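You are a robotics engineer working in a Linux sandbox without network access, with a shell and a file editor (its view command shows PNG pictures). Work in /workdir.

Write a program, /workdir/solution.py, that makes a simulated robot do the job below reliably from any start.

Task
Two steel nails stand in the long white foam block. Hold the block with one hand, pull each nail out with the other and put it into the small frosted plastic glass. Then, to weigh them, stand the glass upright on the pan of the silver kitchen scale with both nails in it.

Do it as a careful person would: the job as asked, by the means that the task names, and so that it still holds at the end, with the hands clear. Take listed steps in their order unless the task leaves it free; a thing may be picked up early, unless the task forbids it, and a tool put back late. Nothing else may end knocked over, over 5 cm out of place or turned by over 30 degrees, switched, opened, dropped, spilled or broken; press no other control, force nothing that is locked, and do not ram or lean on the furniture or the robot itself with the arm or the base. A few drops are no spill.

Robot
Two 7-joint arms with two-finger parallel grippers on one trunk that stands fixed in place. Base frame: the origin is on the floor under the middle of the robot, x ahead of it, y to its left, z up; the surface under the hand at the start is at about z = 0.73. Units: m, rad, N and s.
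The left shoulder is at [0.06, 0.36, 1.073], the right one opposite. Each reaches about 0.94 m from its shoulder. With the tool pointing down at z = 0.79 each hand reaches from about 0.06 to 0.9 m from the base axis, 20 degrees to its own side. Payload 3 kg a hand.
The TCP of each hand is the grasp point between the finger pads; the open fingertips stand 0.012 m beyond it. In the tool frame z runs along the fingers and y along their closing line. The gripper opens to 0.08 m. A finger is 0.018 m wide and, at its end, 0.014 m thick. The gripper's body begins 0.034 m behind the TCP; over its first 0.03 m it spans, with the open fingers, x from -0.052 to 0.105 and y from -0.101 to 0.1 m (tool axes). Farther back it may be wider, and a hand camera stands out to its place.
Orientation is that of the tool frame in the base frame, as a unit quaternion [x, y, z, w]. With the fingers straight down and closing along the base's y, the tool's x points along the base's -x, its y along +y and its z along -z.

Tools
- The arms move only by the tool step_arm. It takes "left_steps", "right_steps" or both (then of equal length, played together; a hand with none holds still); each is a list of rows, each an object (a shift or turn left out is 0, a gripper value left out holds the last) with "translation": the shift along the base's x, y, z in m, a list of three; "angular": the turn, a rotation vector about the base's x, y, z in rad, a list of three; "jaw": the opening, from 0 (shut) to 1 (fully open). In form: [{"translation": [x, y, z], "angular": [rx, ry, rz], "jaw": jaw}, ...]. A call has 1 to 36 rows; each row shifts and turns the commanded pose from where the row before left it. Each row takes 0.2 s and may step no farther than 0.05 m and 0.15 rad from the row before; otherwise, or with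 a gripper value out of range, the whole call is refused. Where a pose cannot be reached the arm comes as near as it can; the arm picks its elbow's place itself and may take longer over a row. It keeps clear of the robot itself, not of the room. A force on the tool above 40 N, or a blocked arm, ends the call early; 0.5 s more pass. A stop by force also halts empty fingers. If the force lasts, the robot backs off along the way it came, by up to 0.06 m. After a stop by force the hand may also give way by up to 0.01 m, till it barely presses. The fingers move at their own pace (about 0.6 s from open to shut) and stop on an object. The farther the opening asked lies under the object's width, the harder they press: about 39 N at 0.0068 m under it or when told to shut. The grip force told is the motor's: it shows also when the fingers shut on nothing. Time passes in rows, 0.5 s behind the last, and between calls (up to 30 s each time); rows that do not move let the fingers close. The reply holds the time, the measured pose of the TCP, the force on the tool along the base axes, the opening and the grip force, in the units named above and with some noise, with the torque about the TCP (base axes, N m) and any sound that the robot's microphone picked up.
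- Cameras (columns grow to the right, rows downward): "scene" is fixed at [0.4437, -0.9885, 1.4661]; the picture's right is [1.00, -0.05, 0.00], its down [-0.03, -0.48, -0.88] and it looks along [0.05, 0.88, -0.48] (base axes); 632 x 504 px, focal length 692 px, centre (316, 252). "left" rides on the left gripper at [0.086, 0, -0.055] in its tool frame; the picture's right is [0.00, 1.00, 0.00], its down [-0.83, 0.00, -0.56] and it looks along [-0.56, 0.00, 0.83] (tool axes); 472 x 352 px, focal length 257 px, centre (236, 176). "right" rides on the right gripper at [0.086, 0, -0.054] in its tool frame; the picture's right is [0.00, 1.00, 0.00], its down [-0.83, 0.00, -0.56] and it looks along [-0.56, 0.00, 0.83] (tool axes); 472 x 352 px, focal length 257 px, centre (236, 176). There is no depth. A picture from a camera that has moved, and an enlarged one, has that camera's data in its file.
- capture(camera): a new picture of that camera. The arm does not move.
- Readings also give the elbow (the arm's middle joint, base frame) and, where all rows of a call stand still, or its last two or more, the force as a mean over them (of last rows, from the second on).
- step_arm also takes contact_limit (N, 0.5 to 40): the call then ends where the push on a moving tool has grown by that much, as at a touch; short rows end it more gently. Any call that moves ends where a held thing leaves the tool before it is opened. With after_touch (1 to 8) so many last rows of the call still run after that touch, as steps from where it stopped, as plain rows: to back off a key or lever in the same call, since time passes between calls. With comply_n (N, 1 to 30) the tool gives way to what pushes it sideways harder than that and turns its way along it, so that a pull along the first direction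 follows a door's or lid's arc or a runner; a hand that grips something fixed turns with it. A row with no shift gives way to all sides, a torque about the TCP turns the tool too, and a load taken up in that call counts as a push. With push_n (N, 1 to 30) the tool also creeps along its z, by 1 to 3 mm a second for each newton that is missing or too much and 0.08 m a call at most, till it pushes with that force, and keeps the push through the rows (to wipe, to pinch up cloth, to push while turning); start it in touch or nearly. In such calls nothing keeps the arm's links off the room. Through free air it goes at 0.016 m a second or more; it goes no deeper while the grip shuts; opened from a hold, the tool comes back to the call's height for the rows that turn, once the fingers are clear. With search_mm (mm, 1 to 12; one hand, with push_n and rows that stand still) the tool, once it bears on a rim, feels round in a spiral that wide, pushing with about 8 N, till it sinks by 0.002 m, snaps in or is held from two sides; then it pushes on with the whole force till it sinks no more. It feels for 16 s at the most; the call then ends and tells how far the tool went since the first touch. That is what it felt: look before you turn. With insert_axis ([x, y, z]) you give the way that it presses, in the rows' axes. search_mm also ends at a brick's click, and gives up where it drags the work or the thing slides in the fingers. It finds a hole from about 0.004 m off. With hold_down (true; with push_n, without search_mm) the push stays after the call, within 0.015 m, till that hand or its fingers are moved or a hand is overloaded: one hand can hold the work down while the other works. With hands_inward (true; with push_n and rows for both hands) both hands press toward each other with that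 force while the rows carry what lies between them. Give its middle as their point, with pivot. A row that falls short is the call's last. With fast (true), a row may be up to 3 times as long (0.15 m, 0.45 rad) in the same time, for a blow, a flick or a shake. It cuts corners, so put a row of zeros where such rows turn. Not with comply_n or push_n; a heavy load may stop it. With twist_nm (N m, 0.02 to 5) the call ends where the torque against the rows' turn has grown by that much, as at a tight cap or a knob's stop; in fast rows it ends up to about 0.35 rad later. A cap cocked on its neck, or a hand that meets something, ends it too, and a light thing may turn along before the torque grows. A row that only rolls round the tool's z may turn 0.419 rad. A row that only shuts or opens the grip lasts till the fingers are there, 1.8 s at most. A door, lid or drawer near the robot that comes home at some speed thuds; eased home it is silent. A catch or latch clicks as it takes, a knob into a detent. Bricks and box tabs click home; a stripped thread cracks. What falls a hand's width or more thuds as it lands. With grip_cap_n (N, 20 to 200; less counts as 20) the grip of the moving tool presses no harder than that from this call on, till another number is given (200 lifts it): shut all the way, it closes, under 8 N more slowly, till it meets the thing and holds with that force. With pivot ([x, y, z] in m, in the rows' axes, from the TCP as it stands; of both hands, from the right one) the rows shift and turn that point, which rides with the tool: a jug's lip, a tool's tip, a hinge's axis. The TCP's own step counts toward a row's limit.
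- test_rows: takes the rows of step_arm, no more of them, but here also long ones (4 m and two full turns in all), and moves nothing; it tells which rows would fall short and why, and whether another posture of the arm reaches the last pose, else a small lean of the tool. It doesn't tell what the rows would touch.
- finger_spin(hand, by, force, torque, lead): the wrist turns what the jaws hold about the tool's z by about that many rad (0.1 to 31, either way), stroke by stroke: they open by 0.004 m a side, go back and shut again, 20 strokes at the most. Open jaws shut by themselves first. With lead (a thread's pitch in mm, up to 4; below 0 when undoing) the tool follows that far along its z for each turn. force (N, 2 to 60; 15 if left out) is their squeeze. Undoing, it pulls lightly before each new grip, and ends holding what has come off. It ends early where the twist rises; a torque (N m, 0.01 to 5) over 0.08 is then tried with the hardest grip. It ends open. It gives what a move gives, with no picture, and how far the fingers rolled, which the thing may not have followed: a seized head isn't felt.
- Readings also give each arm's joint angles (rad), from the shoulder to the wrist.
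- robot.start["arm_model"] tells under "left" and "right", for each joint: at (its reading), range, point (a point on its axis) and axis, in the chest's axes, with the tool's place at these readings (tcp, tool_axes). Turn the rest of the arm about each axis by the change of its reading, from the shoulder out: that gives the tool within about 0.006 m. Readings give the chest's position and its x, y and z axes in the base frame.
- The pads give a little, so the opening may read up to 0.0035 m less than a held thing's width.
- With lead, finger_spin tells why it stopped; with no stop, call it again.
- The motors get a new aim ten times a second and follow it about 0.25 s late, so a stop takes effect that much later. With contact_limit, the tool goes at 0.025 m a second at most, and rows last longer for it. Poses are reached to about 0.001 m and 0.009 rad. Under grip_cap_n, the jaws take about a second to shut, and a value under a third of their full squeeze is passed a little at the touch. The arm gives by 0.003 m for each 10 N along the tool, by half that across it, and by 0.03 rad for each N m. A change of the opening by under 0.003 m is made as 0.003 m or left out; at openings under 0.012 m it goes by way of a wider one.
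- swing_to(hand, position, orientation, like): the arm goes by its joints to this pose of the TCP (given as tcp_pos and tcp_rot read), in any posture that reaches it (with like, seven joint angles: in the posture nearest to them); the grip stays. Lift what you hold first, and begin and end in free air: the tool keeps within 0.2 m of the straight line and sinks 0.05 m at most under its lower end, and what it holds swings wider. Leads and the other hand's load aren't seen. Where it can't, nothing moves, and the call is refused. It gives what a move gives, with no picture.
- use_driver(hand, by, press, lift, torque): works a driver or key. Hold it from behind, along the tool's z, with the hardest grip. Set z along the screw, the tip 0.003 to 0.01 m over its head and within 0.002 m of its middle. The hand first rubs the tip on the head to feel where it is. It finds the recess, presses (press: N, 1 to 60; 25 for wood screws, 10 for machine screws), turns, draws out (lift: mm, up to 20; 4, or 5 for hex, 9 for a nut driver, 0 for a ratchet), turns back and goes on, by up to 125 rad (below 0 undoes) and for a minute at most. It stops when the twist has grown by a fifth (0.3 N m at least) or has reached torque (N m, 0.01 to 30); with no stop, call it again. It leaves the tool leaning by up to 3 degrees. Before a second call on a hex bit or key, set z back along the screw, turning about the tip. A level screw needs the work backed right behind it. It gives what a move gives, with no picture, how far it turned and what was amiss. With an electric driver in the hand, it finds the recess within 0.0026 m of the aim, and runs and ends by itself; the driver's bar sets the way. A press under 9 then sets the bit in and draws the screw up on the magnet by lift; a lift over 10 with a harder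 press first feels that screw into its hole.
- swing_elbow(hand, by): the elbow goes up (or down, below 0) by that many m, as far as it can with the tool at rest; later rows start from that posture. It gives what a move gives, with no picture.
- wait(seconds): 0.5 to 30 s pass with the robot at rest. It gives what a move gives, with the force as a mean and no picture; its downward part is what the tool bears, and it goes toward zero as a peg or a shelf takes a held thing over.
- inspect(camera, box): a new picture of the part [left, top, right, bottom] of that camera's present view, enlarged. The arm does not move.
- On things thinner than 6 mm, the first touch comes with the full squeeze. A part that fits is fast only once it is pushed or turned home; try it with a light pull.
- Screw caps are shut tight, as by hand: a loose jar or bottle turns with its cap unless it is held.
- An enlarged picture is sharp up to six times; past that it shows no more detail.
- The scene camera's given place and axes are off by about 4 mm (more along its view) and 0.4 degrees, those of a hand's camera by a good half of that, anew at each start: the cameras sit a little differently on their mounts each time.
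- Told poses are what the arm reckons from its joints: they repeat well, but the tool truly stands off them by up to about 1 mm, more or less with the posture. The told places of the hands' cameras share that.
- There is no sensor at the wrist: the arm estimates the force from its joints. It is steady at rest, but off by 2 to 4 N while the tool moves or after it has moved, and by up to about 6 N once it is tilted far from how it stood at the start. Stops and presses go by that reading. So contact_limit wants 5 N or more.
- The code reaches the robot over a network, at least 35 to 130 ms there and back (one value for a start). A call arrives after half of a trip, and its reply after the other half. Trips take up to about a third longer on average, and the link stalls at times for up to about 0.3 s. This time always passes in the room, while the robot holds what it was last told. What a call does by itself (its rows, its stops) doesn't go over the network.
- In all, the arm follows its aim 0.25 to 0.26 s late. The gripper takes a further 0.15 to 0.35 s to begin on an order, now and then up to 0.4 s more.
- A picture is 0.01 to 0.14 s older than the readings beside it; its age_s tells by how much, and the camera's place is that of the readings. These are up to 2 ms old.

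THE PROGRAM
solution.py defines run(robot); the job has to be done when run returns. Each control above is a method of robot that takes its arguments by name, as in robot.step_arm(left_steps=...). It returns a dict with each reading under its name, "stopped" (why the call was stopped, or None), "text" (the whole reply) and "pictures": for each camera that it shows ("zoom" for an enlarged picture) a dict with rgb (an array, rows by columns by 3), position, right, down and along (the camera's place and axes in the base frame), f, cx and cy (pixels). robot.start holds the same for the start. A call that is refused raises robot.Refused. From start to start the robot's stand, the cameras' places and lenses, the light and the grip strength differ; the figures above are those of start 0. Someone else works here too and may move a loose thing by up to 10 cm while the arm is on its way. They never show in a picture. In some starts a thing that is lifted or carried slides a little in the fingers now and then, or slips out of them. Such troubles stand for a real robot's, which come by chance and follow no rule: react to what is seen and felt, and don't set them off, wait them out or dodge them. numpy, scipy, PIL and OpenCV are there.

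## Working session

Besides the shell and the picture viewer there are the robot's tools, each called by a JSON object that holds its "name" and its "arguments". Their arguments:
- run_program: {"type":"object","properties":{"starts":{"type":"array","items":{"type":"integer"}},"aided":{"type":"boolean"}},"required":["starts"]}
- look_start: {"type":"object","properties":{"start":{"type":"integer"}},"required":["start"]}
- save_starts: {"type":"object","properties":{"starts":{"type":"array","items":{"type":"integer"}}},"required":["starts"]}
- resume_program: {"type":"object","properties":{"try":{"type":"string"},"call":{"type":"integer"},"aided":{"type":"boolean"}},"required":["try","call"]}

Start 0 reads:
clock: 0.0
left_tcp_pos: [0.5002, 0.2397, 1.0581]
left_tcp_rot: [0.0, 1.0, 0.001, 0.0]
left_contact_force: [0.0, 0.0, 0.0]
left_wrist_torque: [0.0, 0.0, 0.0]
left_gripper_width: 0.0799
left_grip_force: 0.1
left_joint angles: [0.112, -0.26, 0.148, 2.388, 0.044, 1.012, 0.232]
left_elbow: [0.0559, 0.348, 1.3989]
right_tcp_pos: [0.598, -0.1558, 0.9786]
right_tcp_rot: [-0.001, 1.0, 0.0, 0.0]
right_contact_force: [0.0, 0.0, 0.0]
right_wrist_torque: [0.0, 0.0, 0.0]
right_gripper_width: 0.0799
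right_grip_force: 0.2
right_joint angles: [0.29, 0.187, 0.075, 2.08, -0.017, 0.874, 0.374]
right_elbow: [0.1921, -0.3141, 1.368]
chest position: [0.0001, -0.0, 1.073]
chest axes: [[1.0, 0.0004, 0.0], [-0.0004, 1.0, 0.0], [0.0, 0.0, 1.0]]
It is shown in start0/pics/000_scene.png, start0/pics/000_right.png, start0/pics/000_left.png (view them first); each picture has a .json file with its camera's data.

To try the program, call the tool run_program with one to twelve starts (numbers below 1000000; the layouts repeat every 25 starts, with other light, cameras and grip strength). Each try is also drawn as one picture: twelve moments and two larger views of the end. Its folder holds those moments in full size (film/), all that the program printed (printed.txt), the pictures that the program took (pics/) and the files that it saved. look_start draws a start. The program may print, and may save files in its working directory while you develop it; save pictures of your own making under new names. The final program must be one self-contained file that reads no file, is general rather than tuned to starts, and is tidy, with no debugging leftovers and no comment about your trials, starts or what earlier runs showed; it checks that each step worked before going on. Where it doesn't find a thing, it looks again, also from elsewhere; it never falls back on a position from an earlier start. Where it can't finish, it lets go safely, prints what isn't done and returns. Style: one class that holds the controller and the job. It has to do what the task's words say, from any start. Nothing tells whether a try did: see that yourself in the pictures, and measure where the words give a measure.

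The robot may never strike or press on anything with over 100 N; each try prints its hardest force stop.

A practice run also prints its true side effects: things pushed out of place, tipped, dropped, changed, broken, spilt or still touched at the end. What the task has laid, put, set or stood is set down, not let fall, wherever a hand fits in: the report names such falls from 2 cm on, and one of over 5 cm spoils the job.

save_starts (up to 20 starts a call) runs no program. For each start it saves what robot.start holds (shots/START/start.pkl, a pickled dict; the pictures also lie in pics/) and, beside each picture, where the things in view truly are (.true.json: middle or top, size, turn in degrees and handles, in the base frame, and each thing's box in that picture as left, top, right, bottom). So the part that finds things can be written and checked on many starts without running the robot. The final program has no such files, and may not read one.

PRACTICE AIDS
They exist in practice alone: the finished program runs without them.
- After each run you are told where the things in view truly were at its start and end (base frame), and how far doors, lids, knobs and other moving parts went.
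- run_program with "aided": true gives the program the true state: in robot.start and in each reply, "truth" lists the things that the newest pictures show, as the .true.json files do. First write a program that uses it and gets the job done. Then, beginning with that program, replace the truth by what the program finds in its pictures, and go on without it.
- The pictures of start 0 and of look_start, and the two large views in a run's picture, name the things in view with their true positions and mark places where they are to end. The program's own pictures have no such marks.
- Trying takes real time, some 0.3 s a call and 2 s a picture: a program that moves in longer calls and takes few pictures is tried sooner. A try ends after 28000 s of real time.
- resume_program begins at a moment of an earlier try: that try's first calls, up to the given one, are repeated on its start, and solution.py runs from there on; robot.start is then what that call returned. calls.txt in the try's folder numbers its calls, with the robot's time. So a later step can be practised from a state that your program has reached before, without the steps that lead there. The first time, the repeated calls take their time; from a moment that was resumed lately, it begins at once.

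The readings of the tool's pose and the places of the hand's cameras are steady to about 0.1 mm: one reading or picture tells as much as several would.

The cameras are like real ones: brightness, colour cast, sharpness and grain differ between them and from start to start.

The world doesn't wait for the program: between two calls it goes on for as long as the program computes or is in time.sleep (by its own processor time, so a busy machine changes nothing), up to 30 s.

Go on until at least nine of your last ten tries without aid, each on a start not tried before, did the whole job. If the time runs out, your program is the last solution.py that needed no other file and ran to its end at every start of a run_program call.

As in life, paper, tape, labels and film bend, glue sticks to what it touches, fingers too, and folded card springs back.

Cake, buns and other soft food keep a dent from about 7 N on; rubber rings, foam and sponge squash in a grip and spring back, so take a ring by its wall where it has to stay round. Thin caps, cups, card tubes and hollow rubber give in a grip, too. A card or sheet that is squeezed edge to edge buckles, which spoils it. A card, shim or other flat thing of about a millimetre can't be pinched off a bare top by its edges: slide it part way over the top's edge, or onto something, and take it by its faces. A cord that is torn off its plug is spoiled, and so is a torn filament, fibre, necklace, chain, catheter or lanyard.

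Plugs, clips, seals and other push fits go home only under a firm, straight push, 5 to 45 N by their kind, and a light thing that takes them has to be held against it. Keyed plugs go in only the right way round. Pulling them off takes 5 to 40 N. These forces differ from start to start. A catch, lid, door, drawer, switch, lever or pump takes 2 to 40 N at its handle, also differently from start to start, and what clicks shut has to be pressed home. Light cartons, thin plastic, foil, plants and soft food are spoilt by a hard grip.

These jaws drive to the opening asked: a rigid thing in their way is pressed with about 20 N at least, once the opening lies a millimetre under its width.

```bash
cd /workdir && ls -laR . | head -50 && cat start0/pics/*.json && nproc && free -g && python3 -c "import cv2, scipy, numpy; print(cv2.__version__, scipy.__version__, numpy.__version__)"
```

```text
.:
total 16
drwxr-xr-x  4 agent agent 4096 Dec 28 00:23 .
drwxr-xr-x 22 root  root  4096 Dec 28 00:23 ..
drwxr-xr-x  2 agent agent 4096 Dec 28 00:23 pics
drwxr-xr-x  3 agent agent 4096 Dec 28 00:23 start0

./pics:
total 8
drwxr-xr-x 2 agent agent 4096 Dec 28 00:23 .
drwxr-xr-x 4 agent agent 4096 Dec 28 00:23 ..

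./start0:
total 12
drwxr-xr-x 3 agent agent 4096 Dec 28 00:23 .
drwxr-xr-x 4 agent agent 4096 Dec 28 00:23 ..
drwxr-xr-x 2 agent agent 4096 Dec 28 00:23 pics

./start0/pics:
total 944
drwxr-xr-x 2 agent agent   4096 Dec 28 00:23 .
drwxr-xr-x 3 agent agent   4096 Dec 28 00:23 ..
-rw-r--r-- 1 agent agent    196 Jan  1  1970 000_left.json
-rw-r--r-- 1 agent agent 237250 Jan  1  1970 000_left.png
-rw-r--r-- 1 agent agent    196 Jan  1  1970 000_right.json
-rw-r--r-- 1 agent agent 241654 Jan  1  1970 000_right.png
-rw-r--r-- 1 agent agent    197 Jan  1  1970 000_scene.json
-rw-r--r-- 1 agent agent 465723 Jan  1  1970 000_scene.png
{"position": [0.4146, 0.2392, 1.1132], "right": [-0.0013, 1.0, 0.0021], "down": [0.8273, -0.0001, 0.5618], "along": [0.5618, 0.0024, -0.8273], "f": 257.3, "cx": 236.0, "cy": 176.0, "age_s": 0.052}{"position": [0.5122, -0.1549, 1.0334], "right": [-0.0022, 1.0, 0.0017], "down": [0.8267, 0.0008, 0.5625], "along": [0.5625, 0.0026, -0.8268], "f": 257.3, "cx": 236.0, "cy": 176.0, "age_s": 0.047}{"position": [0.4437, -0.9885, 1.4661], "right": [0.9986, -0.0524, 0.0], "down": [-0.025, -0.4769, -0.8786], "along": [0.046, 0.8774, -0.4775], "f": 692.4, "cx": 316.0, "cy": 252.0, "age_s": 0.031}2
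               total        used        free      shared  buff/cache   available
Mem:               3           0           3           0           0           3
Swap:              0           0           0
4.12.0 1.16.1 2.3.5
```

View /workdir/start0/pics/000_scene.png

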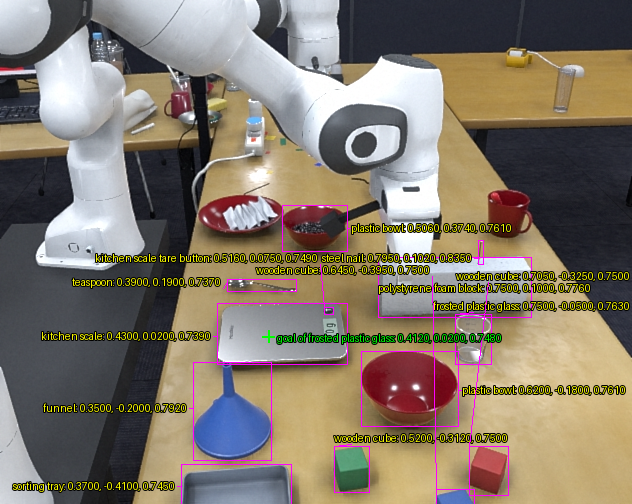

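View /workdir/start0/pics/000_right.png

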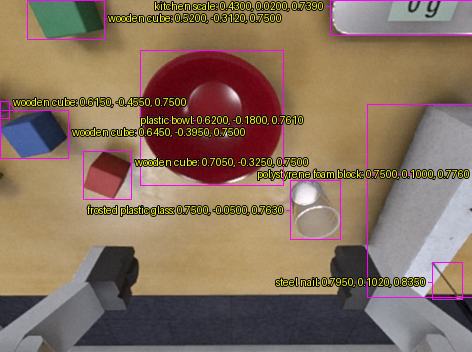

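View /workdir/start0/pics/000_left.png

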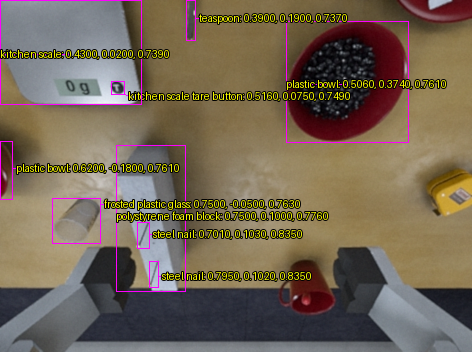

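{"name": "save_starts", "arguments": {"starts": [0,1,2,3,4,5,6,7,8,9,10,11,12,13,14,15,16,17,18,19]}}

```text
shots/0: start.pkl, pics/000_scene.true.json, pics/000_right.true.json, pics/000_left.true.json
shots/1: start.pkl, pics/000_scene.true.json, pics/000_right.true.json, pics/000_left.true.json
shots/2: start.pkl, pics/000_scene.true.json, pics/000_right.true.json, pics/000_left.true.json
shots/3: start.pkl, pics/000_scene.true.json, pics/000_right.true.json, pics/000_left.true.json
shots/4: start.pkl, pics/000_scene.true.json, pics/000_right.true.json, pics/000_left.true.json
shots/5: start.pkl, pics/000_scene.true.json, pics/000_right.true.json, pics/000_left.true.json
shots/6: start.pkl, pics/000_scene.true.json, pics/000_right.true.json, pics/000_left.true.json
shots/7: start.pkl, pics/000_scene.true.json, pics/000_right.true.json, pics/000_left.true.json
shots/8: start.pkl, pics/000_scene.true.json, pics/000_right.true.json, pics/000_left.true.json
shots/9: start.pkl, pics/000_scene.true.json, pics/000_right.true.json, pics/000_left.true.json
shots/10: start.pkl, pics/000_scene.true.json, pics/000_right.true.json, pics/000_left.true.json
shots/11: start.pkl, pics/000_scene.true.json, pics/000_right.true.json, pics/000_left.true.json
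shots/12: start.pkl, pics/000_scene.true.json, pics/000_right.true.json, pics/000_left.true.json
shots/13: start.pkl, pics/000_scene.true.json, pics/000_right.true.json, pics/000_left.true.json
shots/14: start.pkl, pics/000_scene.true.json, pics/000_right.true.json, pics/000_left.true.json
shots/15: start.pkl, pics/000_scene.true.json, pics/000_right.true.json, pics/000_left.true.json
shots/16: start.pkl, pics/000_scene.true.json, pics/000_right.true.json, pics/000_left.true.json
shots/17: start.pkl, pics/000_scene.true.json, pics/000_right.true.json, pics/000_left.true.json
shots/18: start.pkl, pics/000_scene.true.json, pics/000_right.true.json, pics/000_left.true.json
shots/19: start.pkl, pics/000_scene.true.json, pics/000_right.true.json, pics/000_left.true.json
```

{"name": "save_starts", "arguments": {"starts": [20,21,22,23,24]}}

```text
shots/20: start.pkl, pics/000_scene.true.json, pics/000_right.true.json, pics/000_left.true.json
shots/21: start.pkl, pics/000_scene.true.json, pics/000_right.true.json, pics/000_left.true.json
shots/22: start.pkl, pics/000_scene.true.json, pics/000_right.true.json, pics/000_left.true.json
shots/23: start.pkl, pics/000_scene.true.json, pics/000_right.true.json, pics/000_left.true.json
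shots/24: start.pkl, pics/000_scene.true.json, pics/000_right.true.json, pics/000_left.true.json
```

```bash
cd /workdir && ls shots/0 shots/0/pics && cat shots/0/pics/000_scene.true.json && python3 -c "
import pickle
s=pickle.load(open('shots/0/start.pkl','rb'))
for k,v in s.items():
    if k=='pictures':
        for c,p in v.items(): print(c,{a:(b.shape if a=='rgb' else b) for a,b in p.items()})
    else: print(k,v)
"
```

```text
shots/0:
pics
start.pkl

shots/0/pics:
000_left.json
000_left.png
000_left.true.json
000_right.json
000_right.png
000_right.true.json
000_scene.json
000_scene.png
000_scene.true.json
{"time_s": 0.0, "things": [{"name": "polystyrene foam block", "centre": [0.75, 0.1, 0.776], "size": [0.272, 0.05, 0.093], "yaw": -180.0, "tilt": 0, "foot_top_z": [0.73, 0.823], "box": [378, 257, 531, 317]}, {"name": "frosted plastic glass", "centre": [0.75, -0.05, 0.763], "size": [0.058, 0.058, 0.066], "yaw": 90.0, "tilt": 0, "foot_top_z": [0.73, 0.796], "box": [455, 314, 491, 364]}, {"name": "kitchen scale pan", "top": [0.412, 0.02, 0.748], "size": [0.146, 0.14], "yaw": 90.0}, {"name": "plastic bowl", "centre": [0.62, -0.18, 0.761], "size": [0.144, 0.144, 0.061], "yaw": 90.0, "tilt": 0, "foot_top_z": [0.73, 0.791], "box": [361, 351, 458, 426]}, {"name": "wooden cube", "centre": [0.52, -0.312, 0.75], "size": [0.04, 0.04, 0.04], "yaw": 98.0, "tilt": 0, "foot_top_z": [0.73, 0.77], "box": [334, 446, 369, 492]}, {"name": "wooden cube", "centre": [0.705, -0.325, 0.75], "size": [0.04, 0.04, 0.04], "yaw": 60.0, "tilt": 0, "foot_top_z": [0.73, 0.77], "box": [469, 446, 508, 495]}, {"name": "steel nail", "centre": [0.701, 0.103, 0.835], "size": [0.005, 0.005, 0.073], "yaw": -180.0, "tilt": 0, "foot_top_z": [0.798, 0.871]}, {"name": "funnel", "centre": [0.35, -0.2, 0.792],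 "size": [0.135, 0.115, 0.125], "yaw": 110.0, "tilt": 0, "foot_top_z": [0.73, 0.855], "box": [193, 362, 271, 460]}, {"name": "plastic bowl", "centre": [0.506, 0.374, 0.761], "size": [0.144, 0.144, 0.061], "yaw": 90.0, "tilt": 0, "foot_top_z": [0.73, 0.791], "box": [282, 205, 347, 251]}, {"name": "wooden cube", "centre": [0.645, -0.395, 0.75], "size": [0.04, 0.04, 0.04], "yaw": 102.0, "tilt": 0, "foot_top_z": [0.73, 0.77], "box": [436, 489, 474, 504]}, {"name": "kitchen scale tare button", "centre": [0.516, 0.075, 0.749], "handles": [[0.516, 0.075, 0.751]], "moves": "slides", "axis": [0.0, 0.0, -1.0], "now": -0.0, "shut_open": [0.0, 0.002], "box": [324, 307, 333, 314]}, {"name": "kitchen scale", "centre": [0.43, 0.02, 0.739], "size": [0.17, 0.22, 0.018], "yaw": 90.0, "tilt": 0, "foot_top_z": [0.73, 0.748], "box": [217, 303, 347, 364]}, {"name": "teaspoon", "centre": [0.39, 0.19, 0.737], "size": [0.14, 0.029, 0.014], "yaw": 170.0, "tilt": 0, "foot_top_z": [0.73, 0.744], "handles": [[0.409, 0.187, 0.737]], "box": [227, 279, 296, 291]}, {"name": "steel nail", "centre": [0.795, 0.102, 0.835], "size": [0.005, 0.005, 0.073], "yaw": -180.0, "tilt": 0, "foot_top_z": [0.798, 0.871], "box": [478, 240, 483, 264]}, {"name": "wooden cube", "centre": [0.615, -0.455, 0.75], "size": [0.04, 0.04, 0.04], "yaw": 117.0, "tilt": 0, "foot_top_z": [0.73, 0.77]}, {"name": "sorting tray", "centre": [0.37, -0.41, 0.745], "size": [0.2, 0.14, 0.03], "yaw": 93.0, "tilt": 0, "foot_top_z": [0.73, 0.76], "box": [181, 464, 291, 504]}]}stopped None
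text clock: 0.0
left_tcp_pos: [0.5002, 0.2397, 1.0581]
left_tcp_rot: [0.0, 1.0, 0.001, 0.0]
left_contact_force: [0.0, 0.0, 0.0]
left_wrist_torque: [0.0, 0.0, 0.0]
left_gripper_width: 0.0799
left_grip_force: 0.1
left_joint angles: [0.112, -0.26, 0.148, 2.388, 0.044, 1.012, 0.232]
left_elbow: [0.0559, 0.348, 1.3989]
right_tcp_pos: [0.598, -0.1558, 0.9786]
right_tcp_rot: [-0.001, 1.0, 0.0, 0.0]
right_contact_force: [0.0, 0.0, 0.0]
right_wrist_torque: [0.0, 0.0, 0.0]
right_gripper_width: 0.0799
right_grip_force: 0.2
right_joint angles: [0.29, 0.187, 0.075, 2.08, -0.017, 0.874, 0.374]
right_elbow: [0.1921, -0.3141, 1.368]
chest position: [0.0001, -0.0, 1.073]
chest axes: [[1.0, 0.0004, 0.0], [-0.0004, 1.0, 0.0], [0.0, 0.0, 1.0]]
clock 0.0
left_tcp_pos [0.5002, 0.2397, 1.0581]
left_tcp_rot [0.0, 1.0, 0.001, 0.0]
left_contact_force [0.0, 0.0, 0.0]
left_wrist_torque [0.0, 0.0, 0.0]
left_gripper_width 0.0799
left_grip_force 0.1
left_joint angles [0.112, -0.26, 0.148, 2.388, 0.044, 1.012, 0.232]
left_elbow [0.0559, 0.348, 1.3989]
right_tcp_pos [0.598, -0.1558, 0.9786]
right_tcp_rot [-0.001, 1.0, 0.0, 0.0]
right_contact_force [0.0, 0.0, 0.0]
right_wrist_torque [0.0, 0.0, 0.0]
right_gripper_width 0.0799
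right_grip_force 0.2
right_joint angles [0.29, 0.187, 0.075, 2.08, -0.017, 0.874, 0.374]
right_elbow [0.1921, -0.3141, 1.368]
chest position [0.0001, -0.0, 1.073]
chest axes [[1.0, 0.0004, 0.0], [-0.0004, 1.0, 0.0], [0.0, 0.0, 1.0]]
scene {'position': array([ 0.4437, -0.9885,  1.4661]), 'right': array([ 0.9986, -0.0524,  0.    ]), 'down': array([-0.025 , -0.4769, -0.8786]), 'along': array([ 0.046 ,  0.8774, -0.4775]), 'f': 692.4, 'cx': 316.0, 'cy': 252.0, 'age_s': 0.031, 'rgb': (504, 632, 3)}
right {'position': array([ 0.5122, -0.1549,  1.0334]), 'right': array([-0.0022,  1.    ,  0.0017]), 'down': array([8.267e-01, 8.000e-04, 5.625e-01]), 'along': array([ 0.5625,  0.0026, -0.8268]), 'f': 257.3, 'cx': 236.0, 'cy': 176.0, 'age_s': 0.047, 'rgb': (352, 472, 3)}
left {'position': array([0.4146, 0.2392, 1.1132]), 'right': array([-0.0013,  1.    ,  0.0021]), 'down': array([ 8.273e-01, -1.000e-04,  5.618e-01]), 'along': array([ 0.5618,  0.0024, -0.8273]), 'f': 257.3, 'cx': 236.0, 'cy': 176.0, 'age_s': 0.052, 'rgb': (352, 472, 3)}
arm_model {'left': {'at': [0.11257, -0.2597, 0.14835, 2.38813, 0.04381, 1.01194, 0.233], 'range': [[-2.86234, 2.86234], [-1.72788, 1.72788], [-2.86234, 2.86234], [0.10472, 3.03687], [-2.86234, 2.86234], [-0.57596, 3.12414], [-3.64774, 2.07694]], 'point': [[0.06, 0.36, 0.0], [0.06, 0.36, 0.0], [-0.0206, 0.3691, 0.3054], [0.0564, 0.3481, 0.3264], [0.4147, 0.2596, 0.1922], [0.4147, 0.2596, 0.1922], [0.5003, 0.2394, 0.0852]], 'axis': [[0.0, 0.0, -1.0], [0.1123, 0.9937, 0.0], [0.2551, -0.0288, -0.9665], [0.253, 0.9667, 0.0379], [-0.8246, 0.1949, 0.5311], [0.2306, 0.9731, 0.0008], [0.0008, -0.001, 1.0]], 'slides': [False, False, False, False, False, False, False], 'tcp': [0.5002, 0.2395, -0.0148], 'tool_axes': [[-1.0, -0.0003, 0.0008], [-0.0003, 1.0, 0.001],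 [-0.0008, 0.001, -1.0]]}, 'right': {'at': [0.29042, 0.18605, 0.07435, 2.08078, -0.0178, 0.87493, 0.3742], 'range': [[-2.86234, 2.86234], [-1.72788, 1.72788], [-2.86234, 2.86234], [0.10472, 3.03687], [-2.86234, 2.86234], [-0.57596, 3.12414], [-3.64774, 2.07694]], 'point': [[0.06, -0.36, 0.0], [0.06, -0.36, 0.0], [0.116, -0.3433, 0.3105], [0.1917, -0.3142, 0.2953], [0.5158, -0.1882, 0.1126], [0.5158, -0.1882, 0.1126], [0.5977, -0.156, 0.0057]], 'axis': [[0.0, 0.0, 1.0], [-0.2864, 0.9581, 0.0], [0.1772, 0.053, 0.9827], [-0.3556, 0.9345, 0.0137], [0.7144, 0.2813, -0.6407], [-0.3663, 0.9305, 0.0], [0.0005, 0.0002, -1.0]], 'slides': [False, False, False, False, False, False, False], 'tcp': [0.5978, -0.156, -0.0943], 'tool_axes': [[-1.0, -0.0009, -0.0005], [-0.0009, 1.0, 0.0002], [0.0005, 0.0002, -1.0]]}}
```

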